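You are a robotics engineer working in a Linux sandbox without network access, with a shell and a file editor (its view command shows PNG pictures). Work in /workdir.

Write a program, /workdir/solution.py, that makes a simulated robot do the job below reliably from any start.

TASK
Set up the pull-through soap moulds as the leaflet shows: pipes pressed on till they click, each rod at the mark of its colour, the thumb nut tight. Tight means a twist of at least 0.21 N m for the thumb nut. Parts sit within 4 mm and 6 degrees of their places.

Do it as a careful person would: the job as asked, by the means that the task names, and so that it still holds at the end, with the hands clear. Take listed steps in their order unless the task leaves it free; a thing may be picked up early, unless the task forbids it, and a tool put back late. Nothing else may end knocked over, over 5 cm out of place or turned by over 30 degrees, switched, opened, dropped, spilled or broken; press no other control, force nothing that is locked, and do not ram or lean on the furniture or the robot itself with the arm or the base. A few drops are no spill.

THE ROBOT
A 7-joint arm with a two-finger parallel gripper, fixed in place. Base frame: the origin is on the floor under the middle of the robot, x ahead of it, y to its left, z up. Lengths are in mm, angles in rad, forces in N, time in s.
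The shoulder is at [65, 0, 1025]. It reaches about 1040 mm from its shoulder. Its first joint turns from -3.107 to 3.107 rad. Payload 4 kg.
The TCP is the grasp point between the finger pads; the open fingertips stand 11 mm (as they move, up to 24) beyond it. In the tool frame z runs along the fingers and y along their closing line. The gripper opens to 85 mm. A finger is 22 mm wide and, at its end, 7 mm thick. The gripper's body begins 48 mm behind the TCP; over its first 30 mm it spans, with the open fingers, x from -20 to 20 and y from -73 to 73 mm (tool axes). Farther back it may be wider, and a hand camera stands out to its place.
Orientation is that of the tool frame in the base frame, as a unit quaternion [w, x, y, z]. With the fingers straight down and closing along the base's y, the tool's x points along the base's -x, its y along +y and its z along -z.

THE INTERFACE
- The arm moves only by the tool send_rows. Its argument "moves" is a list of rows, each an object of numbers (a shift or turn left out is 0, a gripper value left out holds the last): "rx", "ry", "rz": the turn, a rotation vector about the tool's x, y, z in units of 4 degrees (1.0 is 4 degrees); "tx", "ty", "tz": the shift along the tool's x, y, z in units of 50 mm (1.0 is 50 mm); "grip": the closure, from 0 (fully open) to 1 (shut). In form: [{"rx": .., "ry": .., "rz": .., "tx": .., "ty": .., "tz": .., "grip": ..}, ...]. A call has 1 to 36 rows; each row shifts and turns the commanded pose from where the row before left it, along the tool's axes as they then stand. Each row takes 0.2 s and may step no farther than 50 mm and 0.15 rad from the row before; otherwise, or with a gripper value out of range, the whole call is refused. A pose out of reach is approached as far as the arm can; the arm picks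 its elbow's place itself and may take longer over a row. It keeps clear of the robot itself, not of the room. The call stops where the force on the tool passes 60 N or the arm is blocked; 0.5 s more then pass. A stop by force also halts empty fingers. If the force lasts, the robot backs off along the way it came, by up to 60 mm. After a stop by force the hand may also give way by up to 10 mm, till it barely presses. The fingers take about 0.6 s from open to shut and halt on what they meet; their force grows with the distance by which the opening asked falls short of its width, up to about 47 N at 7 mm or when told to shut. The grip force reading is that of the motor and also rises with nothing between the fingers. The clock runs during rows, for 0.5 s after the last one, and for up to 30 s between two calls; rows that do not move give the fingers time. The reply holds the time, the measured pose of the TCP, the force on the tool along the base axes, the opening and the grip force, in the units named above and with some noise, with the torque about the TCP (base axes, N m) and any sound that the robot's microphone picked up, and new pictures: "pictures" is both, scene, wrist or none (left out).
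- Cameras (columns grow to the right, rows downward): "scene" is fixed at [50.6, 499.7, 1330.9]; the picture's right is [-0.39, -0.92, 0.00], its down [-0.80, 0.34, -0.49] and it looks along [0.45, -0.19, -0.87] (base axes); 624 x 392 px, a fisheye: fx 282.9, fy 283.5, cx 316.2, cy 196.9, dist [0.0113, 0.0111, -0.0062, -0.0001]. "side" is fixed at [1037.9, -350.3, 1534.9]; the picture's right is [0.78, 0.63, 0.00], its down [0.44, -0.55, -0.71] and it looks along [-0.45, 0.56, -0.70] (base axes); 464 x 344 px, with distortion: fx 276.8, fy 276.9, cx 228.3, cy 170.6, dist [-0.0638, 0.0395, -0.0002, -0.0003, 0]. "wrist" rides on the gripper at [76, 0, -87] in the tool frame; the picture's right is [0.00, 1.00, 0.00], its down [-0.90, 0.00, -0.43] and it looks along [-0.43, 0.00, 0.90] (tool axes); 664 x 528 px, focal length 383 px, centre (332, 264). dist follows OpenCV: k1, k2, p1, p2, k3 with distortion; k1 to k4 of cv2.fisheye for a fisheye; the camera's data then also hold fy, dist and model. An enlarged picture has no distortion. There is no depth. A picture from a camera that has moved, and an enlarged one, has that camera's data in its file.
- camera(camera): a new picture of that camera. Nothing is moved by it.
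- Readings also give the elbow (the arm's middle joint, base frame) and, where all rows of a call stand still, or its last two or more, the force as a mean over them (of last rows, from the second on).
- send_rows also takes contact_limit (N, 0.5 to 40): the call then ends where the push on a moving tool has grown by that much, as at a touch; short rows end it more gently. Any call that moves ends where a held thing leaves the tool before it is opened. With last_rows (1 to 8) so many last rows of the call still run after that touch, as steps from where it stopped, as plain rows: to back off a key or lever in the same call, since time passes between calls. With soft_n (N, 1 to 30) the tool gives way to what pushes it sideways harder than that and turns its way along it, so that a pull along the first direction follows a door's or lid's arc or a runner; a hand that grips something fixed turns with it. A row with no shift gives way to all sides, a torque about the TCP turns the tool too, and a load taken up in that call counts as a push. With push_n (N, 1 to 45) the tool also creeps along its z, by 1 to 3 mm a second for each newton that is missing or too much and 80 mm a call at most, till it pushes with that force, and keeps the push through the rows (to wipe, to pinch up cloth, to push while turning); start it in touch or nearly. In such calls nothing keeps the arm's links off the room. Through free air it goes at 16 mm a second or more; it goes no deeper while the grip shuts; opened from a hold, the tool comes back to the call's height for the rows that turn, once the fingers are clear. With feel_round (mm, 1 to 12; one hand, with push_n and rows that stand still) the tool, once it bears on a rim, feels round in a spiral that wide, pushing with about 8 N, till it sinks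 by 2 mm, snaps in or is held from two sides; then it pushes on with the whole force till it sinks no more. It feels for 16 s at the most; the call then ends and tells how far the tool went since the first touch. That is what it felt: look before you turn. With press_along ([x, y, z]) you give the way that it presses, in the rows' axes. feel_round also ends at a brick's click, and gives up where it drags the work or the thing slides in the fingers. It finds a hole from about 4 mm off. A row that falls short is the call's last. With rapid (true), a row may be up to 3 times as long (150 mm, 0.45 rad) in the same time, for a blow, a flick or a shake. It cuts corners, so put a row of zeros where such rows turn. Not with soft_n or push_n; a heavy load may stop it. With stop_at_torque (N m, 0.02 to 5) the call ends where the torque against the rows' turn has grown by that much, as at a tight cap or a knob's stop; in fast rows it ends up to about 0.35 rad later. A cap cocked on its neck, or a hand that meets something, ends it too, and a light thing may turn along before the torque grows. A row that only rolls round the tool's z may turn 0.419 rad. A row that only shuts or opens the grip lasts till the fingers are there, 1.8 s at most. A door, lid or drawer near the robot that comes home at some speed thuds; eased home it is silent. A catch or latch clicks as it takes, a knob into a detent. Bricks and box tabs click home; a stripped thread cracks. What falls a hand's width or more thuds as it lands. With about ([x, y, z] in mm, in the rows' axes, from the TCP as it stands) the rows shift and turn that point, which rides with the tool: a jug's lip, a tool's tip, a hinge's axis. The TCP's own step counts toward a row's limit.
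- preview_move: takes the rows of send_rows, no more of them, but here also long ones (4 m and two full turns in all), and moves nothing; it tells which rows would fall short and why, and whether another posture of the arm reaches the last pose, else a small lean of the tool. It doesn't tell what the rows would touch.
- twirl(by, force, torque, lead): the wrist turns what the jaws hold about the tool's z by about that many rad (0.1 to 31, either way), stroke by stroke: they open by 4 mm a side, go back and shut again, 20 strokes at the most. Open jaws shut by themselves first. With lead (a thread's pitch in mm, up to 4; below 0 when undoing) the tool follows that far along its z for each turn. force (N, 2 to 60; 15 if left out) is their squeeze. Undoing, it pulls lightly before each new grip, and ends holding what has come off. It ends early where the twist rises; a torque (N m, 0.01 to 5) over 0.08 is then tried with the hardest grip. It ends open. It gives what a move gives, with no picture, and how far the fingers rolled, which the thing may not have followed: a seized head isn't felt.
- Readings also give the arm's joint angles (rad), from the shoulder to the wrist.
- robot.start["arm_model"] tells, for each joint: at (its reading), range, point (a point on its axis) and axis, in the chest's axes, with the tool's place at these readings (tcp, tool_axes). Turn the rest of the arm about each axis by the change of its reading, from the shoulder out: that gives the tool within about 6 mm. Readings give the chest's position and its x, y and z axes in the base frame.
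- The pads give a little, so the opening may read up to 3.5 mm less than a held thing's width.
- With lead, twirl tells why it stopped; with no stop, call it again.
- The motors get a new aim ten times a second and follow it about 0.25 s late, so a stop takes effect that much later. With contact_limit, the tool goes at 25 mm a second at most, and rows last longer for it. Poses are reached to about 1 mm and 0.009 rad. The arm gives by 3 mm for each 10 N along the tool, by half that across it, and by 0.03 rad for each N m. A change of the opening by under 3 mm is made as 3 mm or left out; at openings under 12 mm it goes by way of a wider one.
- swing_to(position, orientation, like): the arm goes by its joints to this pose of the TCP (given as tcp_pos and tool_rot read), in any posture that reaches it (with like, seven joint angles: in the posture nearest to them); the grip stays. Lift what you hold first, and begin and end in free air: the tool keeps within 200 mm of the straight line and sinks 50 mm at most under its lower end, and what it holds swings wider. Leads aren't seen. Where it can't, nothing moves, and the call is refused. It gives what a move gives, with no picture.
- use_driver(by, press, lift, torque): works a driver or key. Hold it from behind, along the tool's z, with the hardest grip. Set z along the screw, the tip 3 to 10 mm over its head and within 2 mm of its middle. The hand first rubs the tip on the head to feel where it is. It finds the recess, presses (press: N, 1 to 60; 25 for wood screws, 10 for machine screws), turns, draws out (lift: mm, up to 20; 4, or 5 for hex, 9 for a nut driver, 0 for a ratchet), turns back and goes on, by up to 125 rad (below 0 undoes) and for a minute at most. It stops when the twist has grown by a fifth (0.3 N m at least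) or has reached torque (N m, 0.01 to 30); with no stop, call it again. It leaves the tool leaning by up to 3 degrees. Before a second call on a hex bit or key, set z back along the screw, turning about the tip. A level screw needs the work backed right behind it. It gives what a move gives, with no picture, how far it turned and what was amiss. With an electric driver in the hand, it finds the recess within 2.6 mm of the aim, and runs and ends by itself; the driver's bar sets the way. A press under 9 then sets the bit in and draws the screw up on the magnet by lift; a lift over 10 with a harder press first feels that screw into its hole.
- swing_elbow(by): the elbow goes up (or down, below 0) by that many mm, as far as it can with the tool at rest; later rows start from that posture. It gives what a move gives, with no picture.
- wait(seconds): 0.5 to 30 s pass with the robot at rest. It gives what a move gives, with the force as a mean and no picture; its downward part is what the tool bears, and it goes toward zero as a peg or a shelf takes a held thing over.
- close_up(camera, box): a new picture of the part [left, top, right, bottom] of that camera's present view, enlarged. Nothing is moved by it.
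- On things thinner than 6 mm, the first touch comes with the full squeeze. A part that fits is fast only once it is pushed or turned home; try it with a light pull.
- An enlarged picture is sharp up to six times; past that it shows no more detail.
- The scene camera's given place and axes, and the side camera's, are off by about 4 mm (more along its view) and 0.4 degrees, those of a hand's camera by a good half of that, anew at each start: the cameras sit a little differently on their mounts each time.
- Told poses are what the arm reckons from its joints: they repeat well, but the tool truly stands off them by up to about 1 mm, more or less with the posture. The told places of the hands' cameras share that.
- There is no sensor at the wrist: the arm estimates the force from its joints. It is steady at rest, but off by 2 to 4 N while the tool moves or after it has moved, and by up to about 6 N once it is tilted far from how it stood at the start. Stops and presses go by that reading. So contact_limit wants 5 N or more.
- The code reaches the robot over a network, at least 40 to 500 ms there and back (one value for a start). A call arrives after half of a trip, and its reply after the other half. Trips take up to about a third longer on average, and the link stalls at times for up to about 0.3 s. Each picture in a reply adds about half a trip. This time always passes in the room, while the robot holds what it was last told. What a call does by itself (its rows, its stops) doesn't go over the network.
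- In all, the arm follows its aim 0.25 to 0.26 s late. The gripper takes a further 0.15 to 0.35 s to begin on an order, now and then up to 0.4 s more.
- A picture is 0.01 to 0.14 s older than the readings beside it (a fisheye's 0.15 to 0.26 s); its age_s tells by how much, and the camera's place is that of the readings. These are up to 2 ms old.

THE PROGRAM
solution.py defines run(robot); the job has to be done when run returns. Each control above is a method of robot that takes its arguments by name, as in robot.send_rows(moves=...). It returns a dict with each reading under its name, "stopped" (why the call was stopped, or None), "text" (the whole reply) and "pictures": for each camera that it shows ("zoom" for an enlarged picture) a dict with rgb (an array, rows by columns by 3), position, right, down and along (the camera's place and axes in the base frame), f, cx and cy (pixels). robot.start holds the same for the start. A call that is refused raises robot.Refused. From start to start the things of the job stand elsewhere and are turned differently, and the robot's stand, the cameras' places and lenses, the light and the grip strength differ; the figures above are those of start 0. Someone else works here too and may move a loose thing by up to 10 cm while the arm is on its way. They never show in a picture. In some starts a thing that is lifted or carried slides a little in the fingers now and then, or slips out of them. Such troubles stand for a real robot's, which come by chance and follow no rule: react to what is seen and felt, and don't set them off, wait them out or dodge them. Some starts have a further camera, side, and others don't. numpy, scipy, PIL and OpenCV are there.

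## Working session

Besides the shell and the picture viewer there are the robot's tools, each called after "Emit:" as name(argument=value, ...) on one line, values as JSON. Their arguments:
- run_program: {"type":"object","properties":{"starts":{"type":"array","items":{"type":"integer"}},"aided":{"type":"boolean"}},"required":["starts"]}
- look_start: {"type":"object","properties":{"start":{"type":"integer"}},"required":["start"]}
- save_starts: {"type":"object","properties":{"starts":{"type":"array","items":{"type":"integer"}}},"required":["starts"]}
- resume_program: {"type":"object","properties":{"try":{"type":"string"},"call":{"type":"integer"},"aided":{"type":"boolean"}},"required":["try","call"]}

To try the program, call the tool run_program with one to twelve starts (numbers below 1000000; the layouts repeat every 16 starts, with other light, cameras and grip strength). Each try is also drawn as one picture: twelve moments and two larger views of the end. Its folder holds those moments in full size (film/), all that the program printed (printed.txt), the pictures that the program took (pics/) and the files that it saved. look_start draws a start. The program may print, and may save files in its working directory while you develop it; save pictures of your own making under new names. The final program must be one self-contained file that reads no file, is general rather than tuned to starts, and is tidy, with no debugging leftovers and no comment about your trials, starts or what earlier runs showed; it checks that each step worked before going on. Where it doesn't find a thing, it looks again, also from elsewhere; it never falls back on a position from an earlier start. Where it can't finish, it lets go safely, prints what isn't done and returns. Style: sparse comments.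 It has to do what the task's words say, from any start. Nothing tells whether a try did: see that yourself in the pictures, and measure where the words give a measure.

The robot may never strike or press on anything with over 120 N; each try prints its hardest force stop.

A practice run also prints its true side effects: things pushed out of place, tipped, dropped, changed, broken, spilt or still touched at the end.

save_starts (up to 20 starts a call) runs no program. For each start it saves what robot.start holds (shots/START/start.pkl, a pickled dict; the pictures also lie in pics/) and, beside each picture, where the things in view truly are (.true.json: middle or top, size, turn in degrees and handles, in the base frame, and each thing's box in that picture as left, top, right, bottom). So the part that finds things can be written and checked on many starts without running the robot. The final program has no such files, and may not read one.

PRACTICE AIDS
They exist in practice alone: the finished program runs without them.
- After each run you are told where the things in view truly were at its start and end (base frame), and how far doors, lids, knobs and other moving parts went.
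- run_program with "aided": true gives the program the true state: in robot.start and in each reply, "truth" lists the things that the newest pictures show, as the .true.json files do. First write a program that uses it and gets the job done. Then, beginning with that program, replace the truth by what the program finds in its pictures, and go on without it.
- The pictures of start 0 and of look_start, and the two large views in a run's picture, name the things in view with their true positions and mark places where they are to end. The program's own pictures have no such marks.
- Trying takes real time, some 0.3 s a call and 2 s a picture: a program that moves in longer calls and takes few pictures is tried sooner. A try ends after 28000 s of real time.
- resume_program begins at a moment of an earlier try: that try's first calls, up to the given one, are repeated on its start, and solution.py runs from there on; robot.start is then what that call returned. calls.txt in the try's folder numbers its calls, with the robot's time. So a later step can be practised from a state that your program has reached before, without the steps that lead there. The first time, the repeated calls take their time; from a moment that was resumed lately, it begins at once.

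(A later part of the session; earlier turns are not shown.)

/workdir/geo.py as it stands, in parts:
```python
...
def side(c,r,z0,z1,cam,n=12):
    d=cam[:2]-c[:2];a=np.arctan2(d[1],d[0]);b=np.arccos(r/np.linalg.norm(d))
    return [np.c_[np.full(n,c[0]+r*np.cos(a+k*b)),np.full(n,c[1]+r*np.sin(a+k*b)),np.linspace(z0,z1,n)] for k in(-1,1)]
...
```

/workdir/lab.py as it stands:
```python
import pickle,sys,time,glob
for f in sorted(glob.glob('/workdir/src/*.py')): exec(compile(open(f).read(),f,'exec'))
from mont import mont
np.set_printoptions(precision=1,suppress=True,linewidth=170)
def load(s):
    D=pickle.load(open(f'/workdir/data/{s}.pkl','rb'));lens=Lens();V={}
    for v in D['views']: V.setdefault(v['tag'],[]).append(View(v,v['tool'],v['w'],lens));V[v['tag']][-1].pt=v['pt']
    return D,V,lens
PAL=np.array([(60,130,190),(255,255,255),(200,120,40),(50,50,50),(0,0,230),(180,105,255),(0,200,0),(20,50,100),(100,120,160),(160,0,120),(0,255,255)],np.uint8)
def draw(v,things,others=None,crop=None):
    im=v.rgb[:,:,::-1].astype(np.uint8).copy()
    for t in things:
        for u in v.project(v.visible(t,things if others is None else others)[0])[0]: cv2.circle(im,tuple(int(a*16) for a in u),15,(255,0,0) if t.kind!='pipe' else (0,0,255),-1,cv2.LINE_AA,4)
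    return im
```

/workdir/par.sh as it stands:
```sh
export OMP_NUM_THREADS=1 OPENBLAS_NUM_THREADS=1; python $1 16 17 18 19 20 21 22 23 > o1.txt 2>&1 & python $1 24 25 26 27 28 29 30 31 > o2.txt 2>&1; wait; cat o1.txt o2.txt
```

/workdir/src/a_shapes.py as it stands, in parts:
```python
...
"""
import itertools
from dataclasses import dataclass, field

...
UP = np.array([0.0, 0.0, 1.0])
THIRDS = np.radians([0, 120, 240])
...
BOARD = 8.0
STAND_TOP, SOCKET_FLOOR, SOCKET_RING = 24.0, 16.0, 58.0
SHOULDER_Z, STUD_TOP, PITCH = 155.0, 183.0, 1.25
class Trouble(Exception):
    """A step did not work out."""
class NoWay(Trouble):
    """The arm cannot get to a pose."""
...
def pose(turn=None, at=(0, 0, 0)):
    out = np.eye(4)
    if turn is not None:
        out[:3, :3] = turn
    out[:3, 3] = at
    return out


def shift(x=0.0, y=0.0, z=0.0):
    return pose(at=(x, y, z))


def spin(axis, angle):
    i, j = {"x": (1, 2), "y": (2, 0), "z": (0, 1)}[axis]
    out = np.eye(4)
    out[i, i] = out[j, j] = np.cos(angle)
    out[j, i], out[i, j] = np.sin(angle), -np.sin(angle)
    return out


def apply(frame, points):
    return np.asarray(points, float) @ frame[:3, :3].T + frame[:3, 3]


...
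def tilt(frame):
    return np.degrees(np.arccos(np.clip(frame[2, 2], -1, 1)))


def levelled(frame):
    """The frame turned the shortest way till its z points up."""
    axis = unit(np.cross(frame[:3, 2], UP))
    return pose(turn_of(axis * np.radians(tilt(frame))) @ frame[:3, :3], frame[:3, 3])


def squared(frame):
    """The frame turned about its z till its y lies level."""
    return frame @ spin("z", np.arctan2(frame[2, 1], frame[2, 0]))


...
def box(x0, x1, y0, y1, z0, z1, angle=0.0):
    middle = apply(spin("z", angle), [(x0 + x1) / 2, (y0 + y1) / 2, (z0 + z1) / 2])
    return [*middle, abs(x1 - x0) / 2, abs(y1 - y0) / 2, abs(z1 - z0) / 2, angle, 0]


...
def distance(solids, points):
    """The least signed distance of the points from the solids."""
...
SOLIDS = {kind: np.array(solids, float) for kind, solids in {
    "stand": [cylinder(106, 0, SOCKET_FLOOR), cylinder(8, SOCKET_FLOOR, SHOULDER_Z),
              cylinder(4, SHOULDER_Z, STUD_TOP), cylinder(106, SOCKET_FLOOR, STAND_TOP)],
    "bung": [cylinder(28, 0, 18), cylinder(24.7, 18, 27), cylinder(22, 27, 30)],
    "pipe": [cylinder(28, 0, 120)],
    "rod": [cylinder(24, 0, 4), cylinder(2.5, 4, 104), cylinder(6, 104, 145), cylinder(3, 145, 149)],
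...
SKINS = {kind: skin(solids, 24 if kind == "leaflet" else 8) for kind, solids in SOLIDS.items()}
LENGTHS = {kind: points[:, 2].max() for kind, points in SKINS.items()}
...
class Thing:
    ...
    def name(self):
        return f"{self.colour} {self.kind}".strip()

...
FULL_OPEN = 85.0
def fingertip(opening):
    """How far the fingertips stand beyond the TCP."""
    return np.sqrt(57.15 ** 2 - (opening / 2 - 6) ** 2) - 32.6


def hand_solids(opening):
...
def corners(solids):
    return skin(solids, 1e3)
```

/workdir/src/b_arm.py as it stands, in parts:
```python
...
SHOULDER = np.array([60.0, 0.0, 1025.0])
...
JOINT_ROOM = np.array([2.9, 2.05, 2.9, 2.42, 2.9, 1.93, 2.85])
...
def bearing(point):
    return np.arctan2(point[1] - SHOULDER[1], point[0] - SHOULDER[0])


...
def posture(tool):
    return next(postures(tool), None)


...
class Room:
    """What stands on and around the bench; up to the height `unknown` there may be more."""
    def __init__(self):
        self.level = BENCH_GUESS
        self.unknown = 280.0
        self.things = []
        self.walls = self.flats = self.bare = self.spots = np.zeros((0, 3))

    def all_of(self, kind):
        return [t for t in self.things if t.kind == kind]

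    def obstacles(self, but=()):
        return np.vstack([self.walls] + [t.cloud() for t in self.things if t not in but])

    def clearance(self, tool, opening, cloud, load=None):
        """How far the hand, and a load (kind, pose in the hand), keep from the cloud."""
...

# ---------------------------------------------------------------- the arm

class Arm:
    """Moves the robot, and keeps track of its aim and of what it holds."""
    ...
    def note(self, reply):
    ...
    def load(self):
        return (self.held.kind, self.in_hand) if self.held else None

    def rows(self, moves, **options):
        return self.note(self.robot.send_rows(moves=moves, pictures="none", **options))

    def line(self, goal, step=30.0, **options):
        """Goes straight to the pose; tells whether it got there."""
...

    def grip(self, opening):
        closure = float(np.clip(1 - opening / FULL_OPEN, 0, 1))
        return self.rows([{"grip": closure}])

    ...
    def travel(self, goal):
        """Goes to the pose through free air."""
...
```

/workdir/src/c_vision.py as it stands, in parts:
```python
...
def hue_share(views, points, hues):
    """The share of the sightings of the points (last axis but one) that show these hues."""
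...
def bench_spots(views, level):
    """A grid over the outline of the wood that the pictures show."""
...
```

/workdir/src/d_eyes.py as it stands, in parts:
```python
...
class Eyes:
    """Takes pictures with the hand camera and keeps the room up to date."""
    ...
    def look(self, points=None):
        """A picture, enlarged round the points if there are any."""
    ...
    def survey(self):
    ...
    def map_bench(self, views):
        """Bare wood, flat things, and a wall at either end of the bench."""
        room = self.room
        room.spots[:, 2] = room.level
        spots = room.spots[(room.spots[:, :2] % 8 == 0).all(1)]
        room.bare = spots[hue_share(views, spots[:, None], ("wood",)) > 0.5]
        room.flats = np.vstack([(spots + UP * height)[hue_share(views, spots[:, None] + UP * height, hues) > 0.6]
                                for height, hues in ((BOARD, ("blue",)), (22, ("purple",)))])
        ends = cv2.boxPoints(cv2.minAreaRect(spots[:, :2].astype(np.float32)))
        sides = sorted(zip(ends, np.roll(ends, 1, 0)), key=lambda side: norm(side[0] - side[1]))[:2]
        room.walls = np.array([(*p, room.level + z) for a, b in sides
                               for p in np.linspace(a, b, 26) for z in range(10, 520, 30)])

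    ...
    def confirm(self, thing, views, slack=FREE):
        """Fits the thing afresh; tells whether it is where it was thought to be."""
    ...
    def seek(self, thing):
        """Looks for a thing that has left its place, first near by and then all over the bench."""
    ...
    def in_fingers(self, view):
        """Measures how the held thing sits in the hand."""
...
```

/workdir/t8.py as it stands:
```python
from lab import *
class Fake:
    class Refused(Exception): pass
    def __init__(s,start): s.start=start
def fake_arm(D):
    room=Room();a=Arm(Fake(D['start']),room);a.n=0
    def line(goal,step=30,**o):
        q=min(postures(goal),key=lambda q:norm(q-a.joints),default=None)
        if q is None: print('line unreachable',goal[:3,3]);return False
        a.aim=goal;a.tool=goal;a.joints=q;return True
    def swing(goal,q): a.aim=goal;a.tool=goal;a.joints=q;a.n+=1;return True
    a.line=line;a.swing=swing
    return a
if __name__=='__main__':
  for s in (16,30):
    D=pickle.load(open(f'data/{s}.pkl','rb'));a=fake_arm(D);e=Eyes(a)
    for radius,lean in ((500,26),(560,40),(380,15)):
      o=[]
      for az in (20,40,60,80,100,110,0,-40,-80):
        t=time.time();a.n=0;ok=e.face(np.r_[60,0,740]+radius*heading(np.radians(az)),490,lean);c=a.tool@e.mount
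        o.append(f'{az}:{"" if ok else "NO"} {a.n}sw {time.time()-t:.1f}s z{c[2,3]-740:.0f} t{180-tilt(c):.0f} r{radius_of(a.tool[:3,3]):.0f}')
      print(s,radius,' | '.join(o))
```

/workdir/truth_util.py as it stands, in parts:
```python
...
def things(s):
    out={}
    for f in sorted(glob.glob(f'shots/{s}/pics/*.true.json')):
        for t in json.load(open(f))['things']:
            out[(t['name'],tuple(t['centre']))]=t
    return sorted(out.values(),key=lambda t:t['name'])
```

```bash
cd /workdir && python - <<'E'
s=open('src/b_arm.py').read()
s=s.replace("        self.walls = self.flats = self.bare = self.spots = np.zeros((0, 3))\n","        self.walls = self.bare = self.spots = np.zeros((0, 3))\n        self.flats = np.zeros((0, 8))\n")
s=s.replace('''

# ---------------------------------------------------------------- the arm''','''
    def tip_room(self, tool, opening, but):
        """How far the corners of the hand keep from the bench and all that is on it."""
        points = apply(tool, corners(hand_solids(opening)))
        gaps = [points[:, 2].min() - self.level]
        near = self.flats[norm(self.flats[:, :2] - tool[:2, 3], axis=1) < 130]
        if len(near):
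            gaps.append(distance(near, points[points[:, 2] < self.level + 30]))
        return min(gaps + [distance(SOLIDS[t.kind], apply(inv(t.frame), points))
                           for t in self.things if t is not but and norm(t.middle - tool[:3, 3]) < 260])

    def free_places(self, radius, thing):
        """Handy places on bare wood with that much room round them, the best first."""
        cells = (self.bare[:, :2] // 8).astype(int) + 200
        free = np.zeros((400, 400), np.uint8)
        free[tuple(cells.T)] = 1
        free[tuple((self.obstacles(but=[thing])[:, :2] // 8).astype(int).clip(-200, 199).T + 200)] = 0
        space = 8 * cv2.distanceTransform(free, cv2.DIST_L2, 5)[tuple(cells.T)] - 6
        reach = norm((self.bare - SHOULDER)[:, :2], axis=1)
        merit = (np.minimum(space, radius + 55) - 0.4 * np.maximum(abs(reach - 450) - 110, 0)
                 - 0.04 * norm(self.bare - thing.middle, axis=1))
        places = []
        for k in np.argsort(-merit):
            if space[k] > radius and len(places) < 7 and all(norm(self.bare[k] - p) > 70 for p in places):
                places.append(self.bare[k])
        return places


# ---------------------------------------------------------------- the arm''')
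open('src/b_arm.py','w').write(s)
s=open('src/d_eyes.py').read()
i=s.index('        room.flats = np.vstack(');j=s.index('        ends = cv2.boxPoints')
s=s[:i]+'''        room.flats = np.array([box(x - 7, x + 7, y - 7, y + 7, z - 20, z + height)
                               for height, hue in ((BOARD, "blue"), (22, "purple"))
                               for x, y, z in spots[hue_share(views, spots[:, None], (hue,)) > 0.6]]).reshape(-1, 8)
'''+s[j:]
open('src/d_eyes.py','w').write(s)
E
cat > src/e_job.py <<'E'


# ---------------------------------------------------------------- choosing grips

WIDTHS = {"bung": 56.0, "pipe": 56.0, "rod": 12.0, "yoke": 24.0, "nut": 33.0}
PLAY = 13.0
BACK_OFF = 80.0

# Holds, the best first: pitch of the fingers against the axis, height on the axis, depth of the tips past that.
HOLDS = {
    "bung": [(p, 14.5, 4) for p in (0, 12, 24)] + [(p, 10, d) for p in (45, 60, 90, 135, 120) for d in (6, 0)],
    "pipe": [(p, 104, 12) for p in (0, 8, 16)] + [(p, 94, 12) for p in (45, 35, 55, 70, 90, 110, 125)],
    "rod": [(p, 128, 14) for p in (0, 10, 20, 30)]
           + [(p, 120, d) for p in (52, 45, 62, 75, 97, 115, 130) for d in (10, 5, 2, 0, -1.5)],
    "yoke": [(p, 6, 4) for p in (0, 8, 20)],
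    "nut": [(p, 14, d) for p in (0, 15, 30, 45, 90, 135) for d in (6, 3, 0)],
}
FITTING_PITCH = {"bung": 7, "pipe": 10, "rod": 35, "yoke": 10, "nut": 7}

# Where a part ends on the stand: off the middle, up, and how far above that it first meets something.
SEATS = {"bung": (SOCKET_RING, SOCKET_FLOOR, 8), "pipe": (SOCKET_RING, 34, 12), "rod": (SOCKET_RING, 46, 108),
         "yoke": (0, SHOULDER_Z, 40), "nut": (0, SHOULDER_Z + 12, 16)}


def holds(kind):
    """Poses of a part in the hand, each with its mirror image, the camera on the other side."""
    for pitch, height, depth in HOLDS[kind]:
        hand = (shift(22 * (kind == "yoke"), 0, height) @ spin("y", np.radians(pitch)) @ spin("x", np.pi)
                @ shift(z=depth - fingertip(WIDTHS[kind])))
        yield [inv(hand @ spin("z", a)) for a in (np.pi, 0)]


def pitch_of(in_hand):
    return 180 - tilt(in_hand)


def likenesses(kind, frame):
    """Frames in which the part looks the same."""
    if kind == "yoke":
        return [frame @ spin("z", a) for a in THIRDS]
    return [squared(frame) @ spin("z", a) for a in np.radians(np.arange(0, 360, 15))]


def nearest_like(kind, goal, frame):
    if kind == "yoke":
        return min(likenesses(kind, goal), key=lambda f: norm(f[:3, :3] - frame[:3, :3]))
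    return goal @ pose(levelled(inv(goal) @ frame)[:3, :3])


def strain(q):
    return ((q / JOINT_ROOM) ** 6).sum() + 0.1 * q[6] ** 2 + 0.3 * q[2] ** 2 + 0.2 * q[4] ** 2 + np.exp(-4 * q[3])


class Planner:
    def __init__(self, room):
        self.room = room

    def stance(self, thing, frames, in_hand, rise=30.0, near=None):
        """The best pose of the tool, and its cost, with the thing in the hand and in one of the frames."""
        room, width = self.room, WIDTHS[thing.kind]
        cloud = room.obstacles(but=[thing])
        options = []
        for frame in frames:
            tool = frame @ inv(in_hand)
            q = posture(tool) if tool[2, 2] < -0.4 and abs(tool[2, 1]) < 0.45 else None
            if q is not None:
                cost = strain(q) + 6 * abs(tool[2, 1]) * (abs(frame[2, 2]) < 0.9)
                options.append((cost + (0 if near is None else 8 * norm((tool - near)[:3, :3])), tool))
        best = None
        for cost, tool in sorted(options, key=lambda o: o[0]):
            if best and best[0] < cost:
                break
            path = [shift(z=z) @ tool for z in np.linspace(10, rise, 4)]
            path += [tool @ shift(z=-z) for z in (30, 55, BACK_OFF)]
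            if any(posture(path[k]) is None for k in (3, -1)):
                continue
            if min(room.tip_room(tool, w, thing) for w in (width, width + PLAY)) < 1.2:
                continue
            gap = min(room.clearance(t, width + PLAY, cloud) for t in path)
            if gap > 3.5 and room.clearance(tool, width + PLAY, cloud) > 1.5:
                best = min(best or (np.inf,), (cost + 3 * max(1 - gap / 14, 0), tool), key=lambda o: o[0])
        return best

    def at_seat(self, thing, seat, in_hand):
        if seat is not None and pitch_of(in_hand) < FITTING_PITCH[thing.kind]:
            return self.stance(thing, likenesses(thing.kind, seat), in_hand, SEATS[thing.kind][2] + 25)

    def rests(self, thing, lying):
        """Frames for setting the thing down on free wood, upright or with its top towards the robot."""
        kind = thing.kind
        size = LENGTHS[kind] / 2 if lying else norm(SKINS[kind][:, :2], axis=1).max()
        for place in self.room.free_places(size + 14, thing):
            for turn in np.radians([180, 135, 225, 90, 270] if lying else [0]):
                lean = np.radians(lying * (97 if kind == "rod" else 90))
                frame = spin("z", bearing(place) + turn) @ spin("y", lean) @ shift(z=-LENGTHS[kind] / 2)
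                yield shift(*place - UP * apply(frame, SKINS[kind])[:, 2].min()) @ frame

    def at_rest(self, thing, in_hand, lying):
        """The frame to set the thing down in, and the tool's pose for it."""
        if not lying and pitch_of(in_hand) > 66:
            return None
        for frame in self.rests(thing, lying):
            stance = self.stance(thing, likenesses(thing.kind, frame), in_hand)
            if stance:
                return frame, stance[1]

    def grasp(self, thing, seat):
        """A hold that lets the thing be fitted, else one that lets it be stood up, else laid down handier."""
        frames = frames_of(thing)
        pairs = list(holds(thing.kind))

        @functools.cache
        def takes(k):
            stances = [(self.stance(thing, frames, in_hand), in_hand) for in_hand in pairs[k]]
            return sorted(((*stance, in_hand) for stance, in_hand in stances if stance), key=lambda s: s[0])

        for limit, ends_well in ((FITTING_PITCH[thing.kind], lambda h: self.at_seat(thing, seat, h)),
                                 (66, lambda h: self.at_rest(thing, h, False)),
                                 (180, lambda h: self.at_rest(thing, h, True))):
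            for k in range(len(pairs)):
                if pitch_of(pairs[k][0]) < limit:
                    for _, tool, in_hand in takes(k):
                        if ends_well(in_hand):
                            return tool, in_hand


def frames_of(thing):
    frames = likenesses(thing.kind, thing.frame)
    if thing.kind == "pipe":
        frames += likenesses("pipe", thing.frame @ shift(z=LENGTHS["pipe"]) @ spin("x", np.pi))
    return frames


# ---------------------------------------------------------------- the job

class Job:
    def __init__(self, robot):
        self.room = Room()
        self.arm = Arm(robot, self.room)
        self.eyes = Eyes(self.arm)
        self.planner = Planner(self.room)

    @property
    def stand(self):
        return self.room.all_of("stand")[0]

    def seat(self, kind, socket):
        out, up, _ = SEATS[kind]
        return self.stand.frame @ spin("z", THIRDS[socket]) @ shift(out, 0, up)

    def loose(self):
        return [t for t in self.room.things if t.kind in WIDTHS and not t.fitted]

    def pick(self, thing, seat):
        arm, eyes = self.arm, self.eyes
        grasp = self.planner.grasp(thing, seat)
        if not grasp:
            raise NoWay(f"there is no room to take the {thing.name}")
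        tool, in_hand = grasp
        width = WIDTHS[thing.kind]
        arm.grip(FULL_OPEN if width > 30 else 60)
        arm.travel(tool @ shift(z=-BACK_OFF))
        if not eyes.confirm(thing, [eyes.look()]):
            eyes.seek(thing)
            raise Trouble(f"the {thing.name} had moved")
        stance = self.planner.stance(thing, frames_of(thing), in_hand, near=tool)
        if not stance or norm((stance[1] - tool)[:3, :3]) > 0.45:
            raise Trouble(f"the {thing.name} lies otherwise than it seemed")
        tool = stance[1]
        arm.grip(width + PLAY)
        arm.line(tool @ shift(z=-BACK_OFF + 20))
        if not arm.line(tool, 5, contact_limit=7):
            arm.line(arm.aim @ shift(z=-BACK_OFF))
            raise Trouble(f"the fingers met something at the {thing.name}")
        arm.settle(tool)
        arm.grip(0)
        if not -5 < arm.opening - width < 2.5:
            self.let_go(width)
            raise Trouble(f"the fingers missed the {thing.name}")
        arm.held, arm.in_hand = thing, in_hand
        arm.line(shift(z=30) @ arm.aim, 6)
        self.feel_and_see()

    def feel_and_see(self, also=()):
        """Makes sure that the thing is still in the hand, and how."""
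        arm = self.arm
        thing = arm.held
        arm.check_grip()
        view = self.eyes.look(np.vstack([apply(arm.tool @ arm.in_hand, SKINS[thing.kind]), *also]))
        if not self.eyes.in_fingers(view):
            raise Trouble(f"the {thing.name} can't be made out in the hand")
        return view

    def line_up(self, goal, height):
        """Brings the held thing to that height over the goal."""
        arm = self.arm
        for _ in range(3):
            now = arm.tool @ arm.in_hand
            want = shift(z=height) @ nearest_like(arm.held.kind, goal, now)
            if norm((want - now)[:3, 3]) < 0.2 and norm((want - now)[:3, :3]) < 0.015:
                break
            if norm((want - now)[:3, :3]) > 0.07 and not self.planner.stance(
                    arm.held, [shift(z=-height) @ want], arm.in_hand, height):
                raise Trouble(f"the {arm.held.name} sits askew in the hand")
            arm.line(want @ inv(now) @ arm.aim, 8)

    def height_over(self, goal):
        return (self.arm.tool @ self.arm.in_hand)[2, 3] - goal[2, 3]

    def lower(self, goal, to, step=2.0):
        """Lowers the held thing till it is that high over the goal or touches; gives its height."""
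        self.arm.line(shift(z=to - self.height_over(goal)) @ self.arm.aim, step, contact_limit=6)
        return self.height_over(goal)

    def let_go(self, width):
        arm = self.arm
        if arm.held:
            arm.held.frame = arm.tool @ arm.in_hand
        arm.held = None
        arm.grip(width + PLAY)
        arm.line(arm.aim @ shift(z=-BACK_OFF), 12)

    def set_down(self):
        arm, thing = self.arm, self.arm.held
        rest = self.planner.at_rest(thing, arm.in_hand, False) or self.planner.at_rest(thing, arm.in_hand, True)
        if not rest:
            raise NoWay(f"there is no room to set the {thing.name} down")
        goal, tool = rest
        arm.travel(shift(z=30) @ tool)
        self.feel_and_see()
        self.line_up(goal, 6)
        self.lower(goal, -4, 1.0)
        self.let_go(WIDTHS[thing.kind])
        if not self.eyes.confirm(thing, [self.eyes.look()]):
            self.eyes.seek(thing)

    def move_aside(self, thing):
        self.pick(thing, None)
        self.set_down()

    def insert(self, socket, tool):
        arm, thing = self.arm, self.arm.held
        kind, stand = thing.kind, self.stand
        entry = SEATS[kind][2]
        arm.travel(shift(z=entry + 25) @ tool)
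        self.feel_and_see()
        self.eyes.confirm(stand, [self.eyes.look()], FLAT)
        seat = self.seat(kind, socket)
        for _ in range(3):
            self.line_up(seat, entry + 5)
            self.feel_and_see()
            self.line_up(seat, entry + 3)
            if kind == "nut":
                self.lower(seat, entry - 6, 1.0)
                break
            if self.lower(seat, entry - 7, 1.0) < entry - 4 and self.lower(seat, -3, 4.0) < (9 if kind == "pipe" else 3):
                break
            arm.line(shift(z=entry + 5 - self.height_over(seat)) @ arm.aim, 8)
        else:
            raise Trouble(f"the {thing.name} would not go in")
        if kind == "pipe":
            self.press(seat)
        if kind == "nut":
            self.screw(seat)
        self.let_go(WIDTHS[kind])
        self.check(thing, seat)

    def press(self, seat):
        arm = self.arm
        for push in (25, 35, 45):
            arm.rows([{}] * 12, push_n=push)
            log("pressed", push, self.height_over(seat), arm.force)
            arm.aim = arm.tool.copy()
            if "click" in arm.reply["text"]:
                return

    def screw(self, seat):
        arm = self.arm
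        for _ in range(6):
            arm.note(arm.robot.twirl(by=20, force=15, torque=0.3, lead=PITCH))
            log("twirled", arm.reply["text"][:400], self.height_over(seat))
            arm.aim = arm.tool.copy()
            if arm.reply["stopped"]:
                return

    def check(self, thing, seat):
        if not self.eyes.confirm(thing, [self.eyes.look()]):
            self.eyes.seek(thing)
        if norm(thing.frame[:3, 3] - seat[:3, 3]) > 3 or tilt(thing.frame) > 4:
            raise Trouble(f"the {thing.name} is not seated")
        thing.fitted = True

    def fit_part(self, kind, socket):
        arm = self.arm
        colour = self.eyes.marks[socket] if kind == "rod" else ""
        for _ in range(8):
            try:
                seat = self.seat(kind, socket)
                if not arm.held:
                    choice = [t for t in self.loose() if (t.kind, t.colour) == (kind, colour)]
                    self.pick(min(choice, key=lambda t: tilt(t.frame)), seat)
                stance = self.planner.at_seat(arm.held, seat, arm.in_hand)
                if stance:
                    return self.insert(socket, stance[1])
                self.set_down()
            except Trouble as trouble:
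                print(trouble)
        raise Trouble(f"the {kind} could not be fitted")

    def do(self):
        self.arm.line(shift(z=1130 - self.arm.aim[2, 3]) @ self.arm.aim)
        self.eyes.survey()
        for thing in self.loose():
            if norm((thing.cloud() - self.stand.middle)[:, :2], axis=1).min() < 100:
                self.move_aside(thing)
        for kind in SEATS:
            for socket in range(3 if SEATS[kind][0] else 1):
                self.fit_part(kind, socket)


def run(robot):
    Job(robot).do()
E
python - <<'E'
s=open('/workdir/src/a_shapes.py').read()
s=s.replace("import itertools\n","import functools\nimport itertools\n")
open('/workdir/src/a_shapes.py','w').write(s)
s=open('/workdir/src/b_arm.py').read()
s=s.replace('''    def grip(self, opening):''','''    def settle(self, goal):
        """Takes up what the tool still lacks of the pose."""
        if norm((goal - self.tool)[:3, 3]) > 0.5:
            self.line(goal @ inv(self.tool) @ self.aim)

    def check_grip(self):
        if self.opening < WIDTHS[self.held.kind] - 5:
            raise Trouble(f"the {self.held.name} has slipped out")

    def grip(self, opening):''')
open('/workdir/src/b_arm.py','w').write(s)
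E
cat > t9.py <<'E'
from t8 import *
for s in map(int,sys.argv[1:]):
    D,V,lens=load(s);a=fake_arm(D);e=Eyes(a);room=a.room;T,lens.error=pickle.load(open(f'data/found{s}.pkl','rb'));room.things=[Thing(*t) for t in T]
    room.level=T[0][1][2,3];room.unknown=0;room.spots=bench_spots(V['survey'],room.level);e.map_bench(V['survey']);P=Planner(room);st=room.things[0];o=[];t0=time.time()
    def go(tool):
        try: a.travel(tool);return ''
        except Trouble: return '!ROUTE'
    a.line(shift(z=1130-a.aim[2,3])@a.aim)
    def handle(t,seat):
        r=t.name[0]+t.kind[0]+':' if t.colour else t.kind[:2]+':'
        for k in range(4):
            g=P.grasp(t,seat)
            if not g: return r+'NOGRASP'
            a.opening=85 if WIDTHS[t.kind]>30 else 60;r+=go(g[0]@shift(z=-BACK_OFF));a.line(g[0]);a.opening=WIDTHS[t.kind];a.held=t;a.in_hand=g[1];a.line(shift(z=30)@g[0]);r+=f'{pitch_of(g[1]):.0f}'
            x=P.at_seat(t,seat,g[1])
            if x: tool=x[1];r+=go(shift(z=SEATS[t.kind][2]+25)@tool);t.fitted=True
            else:
                x=P.at_rest(t,g[1],False) or P.at_rest(t,g[1],True);tool=x[1];r+=go(shift(z=30)@tool)+('^' if tilt(x[0])<10 else '_')
            a.line(tool);t.frame=tool@inv(inv(g[1]));a.held=None;a.opening+=PLAY;a.line(tool@shift(z=-BACK_OFF))
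            if t.fitted or (seat is None): return r
        return r+'LOOP'
    for t in room.things[2:]:
        if norm((t.cloud()-st.middle)[:,:2],axis=1).min()<100: o.append('clear-'+handle(t,None))
    for kind in SEATS:
        for k,t in enumerate(sorted(room.all_of(kind),key=lambda t:tilt(t.frame))):
            o.append(handle(t,st.frame@spin('z',THIRDS[k])@shift(SEATS[kind][0],0,SEATS[kind][1])))
    print(s,' '.join(o),'%.0fs'%(time.time()-t0),flush=True)
E
sh par.sh t9.py
```

```text
16 bu:0 bu:0 bu:0 pi:0 pi:45^0 pi:55^0 gr:10 pr:10 br:NOGRASP yo:0 nu:0 9s
17 clear-gr:97_ bu:0 bu:0 bu:0 pi:0 pi:45^!ROUTE0 pi:45^!ROUTE0 br:0 pr:0 gr:62^0 yo:0 nu:15^0 12s
18 bu:0 bu:0 bu:0 pi:0 pi:45^0 pi:45^0 br:0 gr:0 pr:97_62^0 yo:0 nu:0 12s
19 bu:0 bu:24^0 bu:12^0 pi:0 pi:8 pi:45^0 gr:0 pr:0 br:0 yo:0 nu:0 9s
20 clear-gr:97_ bu:0 bu:0 bu:12^0 pi:0 pi:45^!ROUTE0!ROUTE pi:45^0 br:0 pr:0 gr:62^0 yo:0 nu:0 10s
21 clear-gr:75_ bu:0 bu:12^0 bu:0 pi:8 pi:0 pi:70_45^0 pr:10 br:115_52^0 gr:52^0 yo:0 nu:0 10s
22 bu:12^0 bu:0 bu:12^0 pi:0 pi:NOGRASP pi:45^0 pr:0 gr:0 br:10 yo:0 nu:0 5s
23 bu:0 bu:0 bu:0 pi:0 pi:45^0 pi:45^0 gr:0 pr:0 br:115_97_97_97_LOOP yo:0 nu:0 7s
24 bu:0 bu:12^0 bu:0 pi:0 pi:45^0 pi:45^0 pr:0 gr:0 br:0 yo:0 nu:30^0 10s
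25 clear-gr:75_ bu:12^0 bu:0 bu:0 pi:70_45^0 pi:45^0 pi:45^0 pr:10 br:97_62^0 gr:52^0 yo:0 nu:0 16s
26 bu:0 bu:0 bu:0 pi:0 pi:45^0 pi:45^0 br:10 gr:0 pr:20 yo:0 nu:0 10s
27 clear-gr:97_ bu:0 bu:0 bu:0 pi:0 pi:45^0 pi:45^0 pr:20 gr:52^0 br:97_52^0 yo:0 nu:0 12s
28 bu:0 bu:0 bu:0 pi:0 pi:45^0 pi:45^0 pr:0 br:10 gr:0 yo:0 nu:15^0 8s
29 bu:12^!ROUTE0 bu:0 bu:0 pi:0 pi:45^0 pi:45^0 br:0 gr:0 pr:0 yo:0 nu:0 7s
30 bu:0 bu:24^!ROUTE0!ROUTE bu:24^!ROUTE0!ROUTE pi:0 pi:45^0 pi:45^0 gr:0 pr:0 br:115_97_97_97_LOOP yo:0 nu:0 7s
31 bu:12^0 bu:0 bu:12^0 pi:0 pi:45^0 pi:45^0 br:10 pr:10 gr:0 yo:0 nu:0 6s
```

```bash
cd /workdir && cat mk.sh && sh mk.sh dev.py && wc -l solution.py
```

```text
#!/bin/bash
# mk.sh [extra files]: concatenates src/*.py and the extras into solution.py
cd /workdir; cat src/*.py "$@" > solution.py
1391 solution.py
```

Emit:
run_program(starts=[28])

```text
start 28: the program crashed; ended at 692 s after 480 calls; force stops 0; side effects: none; picture: runs/013_start28/film.png
truly, at the start (base frame, mm): column stand middle [505.0, 320.0, 832.0], turned -153.0 degrees; pipe bung middle [374.0, 139.0, 755.0], turned -94.0 degrees; pipe bung middle [263.0, 286.0, 755.0], turned -155.0 degrees; pipe bung middle [430.0, 543.0, 755.0], turned 91.0 degrees; pink pull rod middle [712.0, 132.0, 822.0], turned -42.0 degrees; green pull rod middle [639.0, 172.0, 822.0], turned -174.0 degrees; brown pull rod middle [796.0, 93.0, 822.0], turned 143.0 degrees; three-armed yoke middle [607.0, 38.0, 764.0], turned -42.0 degrees; clear pipe middle [28.0, 556.0, 768.0], turned -36.0 degrees; clear pipe middle [192.0, 510.0, 808.0], turned -45.0 degrees; clear pipe middle [291.0, 573.0, 776.0], turned -68.0 degrees; thumb nut middle [768.0, -26.0, 750.0],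 turned 138.0 degrees; pull rod board middle [645.0, 58.0, 749.0], turned -42.0 degrees
truly, at the end (base frame, mm): column stand middle [505.0, 320.0, 832.0], turned -153.0 degrees; pipe bung middle [448.0, 322.0, 773.0], turned 14.0 degrees; pipe bung middle [537.0, 369.0, 773.0], turned -112.0 degrees; pipe bung middle [531.0, 268.0, 773.0], turned -5.0 degrees; pink pull rod middle [712.0, 132.0, 822.0], turned -42.0 degrees; green pull rod middle [639.0, 172.0, 822.0], turned -174.0 degrees; brown pull rod middle [796.0, 93.0, 822.0], turned 143.0 degrees; three-armed yoke middle [607.0, 38.0, 764.0], turned -42.0 degrees; clear pipe middle [28.0, 556.0, 768.0], turned -36.0 degrees; clear pipe middle [537.0, 369.0, 836.0], turned -98.0 degrees; clear pipe middle [291.0, 573.0, 776.0], turned -68.0 degrees; thumb nut middle [768.0, -26.0, 750.0], turned 138.0 degrees; pull-through mould leaflet middle [697.0, 519.0, 873.0], turned -43.0 degrees; pipe board middle [227.0, 474.0, 744.0], turned -45.0 degrees; pull rod board middle [645.0, 58.0, 749.0], turned -42.0 degrees
the bung is not seated
the bung would not go in
the bung is not seated
the pipe is not seated
the pipe is not seated
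the pipe is not seated
the pipe is not seated
the pipe would not go in
the pipe is not seated
the pipe is not seated
the pipe is not seated
Traceback (most recent call last):
  File "solution.py", line 1339, in run
    Job(robot).do()
    ~~~~~~~~~~~~~^^
  File "solution.py", line 1335, in do
    self.fit_part(kind, socket)
    ~~~~~~~~~~~~~^^^^^^^^^^^^^^
  File "solution.py", line 1325, in fit_part
    raise Trouble(f"the {kind} could not be fitted")
<run_path>.Trouble: the pipe could not be fitted
```

```bash
cd /workdir && ls runs/013_start28 | head -8; cut -c1-210 runs/013_start28/log.txt | head -90
```

```text
calls.txt
film
film.png
log.txt
pics
printed.txt
replies.txt
solution.py
   1.2    reply None {"joints allow a turn about the tool's z of": [5.76, -0.524]} tcp [ 423.7  178.2 1130.6] F [-0.2 -1.3  0. ] w 85.10 
  28.2 find [leaflet  [v0 v1 v2 v3 v4 v5 v6] ..] -> [<leaflet [632.4 448.8 869.7] t0.0 s0.82>]
  28.2 find [stand  [v0 v1 v2 v3 v4 v5 v6] ..] -> [<stand [505.7 319.2 768.4] t0.0 s0.76>]
  61.9 calibrated [-1.   0.1 -2.7] [-0.08, 0.04, -0.14] level 741.23 ('green', 'brown', 'pink')
  61.9 find [yoke  [v0 v1 v2 v3 v4 v5 v6] .. 1] -> [<yoke [593.7  23.2 764.5] t0.3 s0.70>]
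  61.9 find [bung  [v0 v1 v2 v3 v4 v5 v6] .. 3] -> [<bung [429.7 542.8 755.4] t1.6 s0.70> <bung [261.9 285.6 755.6] t1.1 s0.69> <bung [374.1 138.8 755.6] t1.4 s0.67>]
  61.9 find [rod brown [v0 v1 v2 v3 v4 v5 v6] .. 1] -> [<brown rod [796.1  92.8 823.2] t0.2 s0.67>]
  61.9 find [rod pink [v0 v1 v2 v3 v4 v5 v6] .. 1] -> [<pink rod [712.4 131.8 823.3] t0.1 s0.76>]
  61.9 find [rod green [v0 v1 v2 v3 v4 v5 v6] .. 1] -> [<green rod [638.9 171.5 823. ] t0.1 s0.77>]
  61.9 find [nut  [v0 v1 v2 v3 v4 v5 v6] .. 1] -> [<nut [767.8 -26.5 749.4] t3.3 s0.82>]
  61.9 find [pipe  [v0 v1 v2 v3 v4 v5 v6] .. 3] -> [<pipe [290.8 573.  776.5] t90.7 s0.69> <pipe [ 27.1 556.6 768.7] t90.0 s0.79> <pipe [191.1 509.7 809. ] t0.0 s0.67>]
  90.1    reply None {'mean force': [0.5, -1.45, -1.37], "joints allow a turn about the tool's z of": [5.411, -1.396]} tcp [ 436.9  366.3 1035.1] F [ 0.5 -1.5 -1.4] w 85.10 
  96.5 confirm [<bung [262.4 286.5 757.5] t0.8 s0.77> [v13]] -> True
  98.1    reply None {'mean force': [1.27, -0.7, 0.02], "joints allow a turn about the tool's z of": [4.189, -4.363]} tcp [262.7 287.3 851.4] F [ 1.3 -0.7  0. ] w 69.10 
  99.0    reply None {"joints allow a turn about the tool's z of": [4.189, -4.363]} tcp [263.6 286.8 833.1] F [-1.  -0.7 -0.2] w 69.10 
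 102.2    reply None {"joints allow a turn about the tool's z of": [4.189, -4.363]} tcp [262.2 286.4 772.9] F [ 1.  -1.6  1.4] w 69.10 
 103.1    reply None {"joints allow a turn about the tool's z of": [4.189, -4.363]} tcp [263.2 287.1 773.5] F [ 1.  -2.   0.4] w 69.10 
 105.1    reply None {'mean force': [0.8, -1.75, 0.4], "joints allow a turn about the tool's z of": [4.189, -4.363]} tcp [263.1 287.1 773.5] F [ 0.7 -1.7  0.2] w 55.70 
 106.7    reply None {"joints allow a turn about the tool's z of": [4.189, -4.363]} tcp [263.1 286.9 803.6] F [ 0.6 -1.  -1.3] w 55.70 
 106.7 in_fingers v14 bung s 0.71 d [-1.1  0.   1.2] rot [-0.1  0.  -0. ] w 55.70
 106.7 pick [<bung [262.3 285.9 786.7] t0.7 s0.71> [535.7 368.2 757.2]] -> None
 109.2    reply None {"joints allow a turn about the tool's z of": [3.142, -4.538]} tcp [263.3 286.8 954. ] F [ 1.3 -0.8 -0.9] w 55.70 
 115.4    reply None {"joints allow a turn about the tool's z of": [4.887, -2.269]} tcp [535.4 369.5 821.5] F [ 0.3 -1.6  0.6] w 55.70 
 115.4 in_fingers v15 bung s 0.75 d [ 0.3 -0.5  0.5] rot [ 0.1 -0.  -0. ] w 55.70
 115.4 confirm [<stand [504.1 319.7 772.3] t0.0 s0.74> [v16] [30 30 3 0.02 0.02 30]] -> True
 117.5    reply None {"joints allow a turn about the tool's z of": [4.887, -2.269]} tcp [534.6 369.1 803.6] F [ 1.4 -0.4  0.8] w 55.70 
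 118.4    reply None {"joints allow a turn about the tool's z of": [4.887, -2.269]} tcp [536.3 369.7 804.3] F [ 0.2 -0.8 -0.5] w 55.70 
 119.2    reply None {"joints allow a turn about the tool's z of": [4.887, -2.269]} tcp [535.2 369.  804.3] F [ 0.3 -1.  -0.3] w 55.70 
 119.2 line_up [[535.4 368.6 758.3] 13] -> None
 119.2 in_fingers v17 bung s 0.71 d [ 0.2  0.4 -0.4] rot [-0.1  0.   0. ] w 55.70
 120.5    reply None {"joints allow a turn about the tool's z of": [4.887, -2.269]} tcp [535.1 368.9 800.8] F [ 0.7 -0.4  0.1] w 55.70 
 121.3    reply None {"joints allow a turn about the tool's z of": [4.887, -2.269]} tcp [535.2 368.9 801.2] F [ 0.7 -0.4  0. ] w 55.70 
 121.3 line_up [[535.4 368.6 758.3] 11] -> None
 124.0    reply None {"joints allow a turn about the tool's z of": [4.887, -2.269]} tcp [535.6 369.6 791.7] F [ 0.6 -0.7  0.8] w 55.70 
 124.0 lower [[535.4 368.6 758.3] 1 1.00] -> 1.38
 125.3    reply stopped in row 2: the force on the tool changed by as much as was asked; the commanded pose now lies on the row's line, as far along as the tool got {"joints allow a turn about the tool's z of":
 125.3 lower [[535.4 368.6 758.3] -3 4.00] -> 1.28
 126.7    reply None {'mean force': [0.66, -0.67, 0.89], "joints allow a turn about the tool's z of": [4.887, -2.269]} tcp [535.2 369.2 791.7] F [ 0.6 -0.8  0.8] w 69.10 
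 128.8    reply None {"joints allow a turn about the tool's z of": [4.887, -2.269]} tcp [535.3 369.4 872.2] F [ 0.6 -0.7 -0.6] w 69.10 
 128.8 let_go [56.00] -> None
 128.8 confirm [<bung [535.1 369.3 775.4] t0.6 s0.71> [v18]] -> True
 128.8 check [<bung [535.1 369.3 775.4] t0.6 s0.71> [535.4 368.6 758.3]] -> None
 130.6    reply None {'mean force': [0.59, -0.66, -0.53], "joints allow a turn about the tool's z of": [4.887, -2.269]} tcp [535.2 369.6 871.6] F [ 0.7 -0.7 -0.5] w 85.10 
 132.2    reply None {"joints allow a turn about the tool's z of": [4.712, -2.094]} tcp [534.8 369.5 967.5] F [ 0.5  0.1 -0.8] w 85.10 
 138.0    reply None {"joints allow a turn about the tool's z of": [4.363, -4.363]} tcp [376.3 139.1 850.9] F [ 1.2 -0.7  0. ] w 85.10 
 138.0 confirm [<bung [374.9 139.6 757.2] t1.0 s0.76> [v19]] -> True
 139.6    reply None {'mean force': [1.19, -0.72, -0.03], "joints allow a turn about the tool's z of": [4.363, -4.363]} tcp [376.4 139.  851.4] F [ 1.2 -0.8 -0.1] w 69.10 
 140.7    reply None {"joints allow a turn about the tool's z of": [4.363, -4.189]} tcp [375.9 140.6 833.5] F [ 0.2  0.1 -0.1] w 69.10 
 143.9    reply None {"joints allow a turn about the tool's z of": [4.363, -4.189]} tcp [374.9 139.7 773.3] F [ 0.5 -0.5  0.7] w 69.10 
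 145.7    reply None {'mean force': [0.39, -0.61, 2.08], "joints allow a turn about the tool's z of": [4.363, -4.189]} tcp [375.1 139.7 773.6] F [ 0.5 -0.7  3.7] w 55.70 
 147.3    reply None {"joints allow a turn about the tool's z of": [4.363, -4.189]} tcp [374.8 139.8 802.9] F [ 0.1 -0.4 -1.1] w 55.70 
 147.3 in_fingers v20 bung s 0.71 d [0.  0.2 1.3] rot [-0.1  0.4 -0. ] w 55.70
 147.3 pick [<bung [374.6 139.5 786. ] t0.6 s0.71> [446.2 322.4 758.3]] -> None
 149.8    reply None {"joints allow a turn about the tool's z of": [3.316, -4.363]} tcp [375.2 140.1 954.3] F [ 1.9  0.  -1.5] w 55.70 
 156.8    reply None {"joints allow a turn about the tool's z of": [5.585, -2.269]} tcp [446.5 322.7 822.9] F [0.9 0.  0.3] w 55.70 
 156.8 in_fingers v21 bung s 0.74 d [ 0.3 -0.3  0.8] rot [ 0.2 -0.1 -0. ] w 55.70
 156.8 confirm [<stand [504.8 320.  772. ] t0.0 s0.72> [v22] [30 30 3 0.02 0.02 30]] -> True
 158.9    reply None {"joints allow a turn about the tool's z of": [5.585, -2.269]} tcp [446.3 322.6 803.9] F [ 0.2  0.1 -0.4] w 55.70 
 159.7    reply None {"joints allow a turn about the tool's z of": [5.585, -2.269]} tcp [447.3 321.6 804. ] F [ 0.2  0.  -0.6] w 55.70 
 160.6    reply None {"joints allow a turn about the tool's z of": [5.585, -2.269]} tcp [447.6 323.3 803.6] F [ 0.5 -0.1 -0.8] w 55.70 
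 160.6 line_up [[446.9 322.7 758. ] 13] -> None
 160.6 in_fingers v23 bung s 0.75 d [ 0.5 -0.2 -0.1] rot [ 0.   0.1 -0. ] w 55.70
 161.8    reply None {"joints allow a turn about the tool's z of": [5.585, -2.269]} tcp [447.1 321.8 801.2] F [ 1.5  0.4 -0.2] w 55.70 
 162.7    reply None {"joints allow a turn about the tool's z of": [5.585, -2.269]} tcp [447.9 322.6 802. ] F [ 1.1 -0.2 -0.2] w 55.70 
 163.5    reply None {"joints allow a turn about the tool's z of": [5.585, -2.269]} tcp [447.4 322.3 801.1] F [ 1.2  0.2 -0.3] w 55.70 
 163.5 line_up [[446.9 322.7 758. ] 11] -> None
 166.2    reply None {"joints allow a turn about the tool's z of": [5.585, -2.269]} tcp [447.5 322.8 792.6] F [ 0.5 -1.6  4.3] w 55.70 
 166.2 lower [[446.9 322.7 758. ] 1 1.00] -> 2.00
 167.4    reply stopped in row 2: the force on the tool changed by as much as was asked; the commanded pose now lies on the row's line, as far along as the tool got {"joints allow a turn about the tool's z of":
 167.4 lower [[446.9 322.7 758. ] -3 4.00] -> 1.10
 168.7    reply None {'mean force': [0.84, -1.36, 1.37], "joints allow a turn about the tool's z of": [5.585, -2.269]} tcp [447.3 322.8 791.7] F [ 0.8 -1.5  1.3] w 69.10 
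 170.7    reply None {"joints allow a turn about the tool's z of": [5.585, -2.269]} tcp [447.1 323.3 872.2] F [-0.2 -1.3 -1.3] w 69.10 
 170.7 let_go [56.00] -> None
 170.7 confirm [<bung [446.4 323.7 775.5] t1.7 s0.74> [v24]] -> True
 170.7 check [<bung [446.4 323.7 775.5] t1.7 s0.74> [446.9 322.7 758. ]] -> None
 172.6    reply None {'mean force': [-0.05, -1.26, -1.37], "joints allow a turn about the tool's z of": [5.585, -2.269]} tcp [447.  323.3 871.8] F [ 0.  -1.2 -1.4] w 85.10 
 173.6    reply None {"joints allow a turn about the tool's z of": [5.585, -2.269]} tcp [447.1 323.3 872.9] F [ 0.1 -1.  -1.5] w 85.10 
 179.7    reply None {"joints allow a turn about the tool's z of": [3.491, -3.316]} tcp [428.1 540.4 851.2] F [ 0.8 -0.4 -0.4] w 85.10 
 179.7 confirm [<bung [429.9 543.3 757.5] t0.8 s0.75> [v25]] -> True
 181.3    reply None {'mean force': [0.93, -0.29, -0.26], "joints allow a turn about the tool's z of": [3.491, -3.316]} tcp [428.2 540.3 851.1] F [ 0.9 -0.3 -0.3] w 69.10 
 182.4    reply None {"joints allow a turn about the tool's z of": [3.491, -3.142]} tcp [431.3 544.1 833.5] F [0.1 0.1 1.5] w 69.10 
 185.4    reply None {"joints allow a turn about the tool's z of": [3.665, -3.142]} tcp [430.  543.5 773. ] F [ 0.8 -1.4  1.1] w 69.10 
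 187.2    reply None {'mean force': [0.76, -1.44, 1.08], "joints allow a turn about the tool's z of": [3.665, -3.142]} tcp [430.  543.4 773.5] F [ 0.8 -1.5  1. ] w 55.70 
 188.8    reply None {"joints allow a turn about the tool's z of": [3.665, -3.142]} tcp [430.1 543.  803. ] F [ 1.1 -0.5 -1.4] w 55.70 
 188.8 in_fingers v26 bung s 0.72 d [ 0.1 -0.   1.6] rot [-0.2  0.3 -0. ] w 55.70
 188.8 pick [<bung [430.  542.9 785.7] t0.6 s0.72> [531.5 268.5 758. ]] -> None
 191.7    reply None {"joints allow a turn about the tool's z of": [3.316, -2.967]} tcp [429.3 542.8 988.9] F [ 0.5 -0.6 -0.9] w 55.70 
 197.6    reply None {"joints allow a turn about the tool's z of": [2.793, -4.712]} tcp [531.2 268.5 824.1] F [ 0.5 -1.6 -1.2] w 55.70 
 197.6 in_fingers v27 bung s 0.72 d [-0.6  0.8  0.3] rot [-0.2  0.1  0. ] w 55.70
 197.6 confirm [<stand [504.3 319.9 772.1] t0.0 s0.75> [v28] [30 30 3 0.02 0.02 30]] -> True
```

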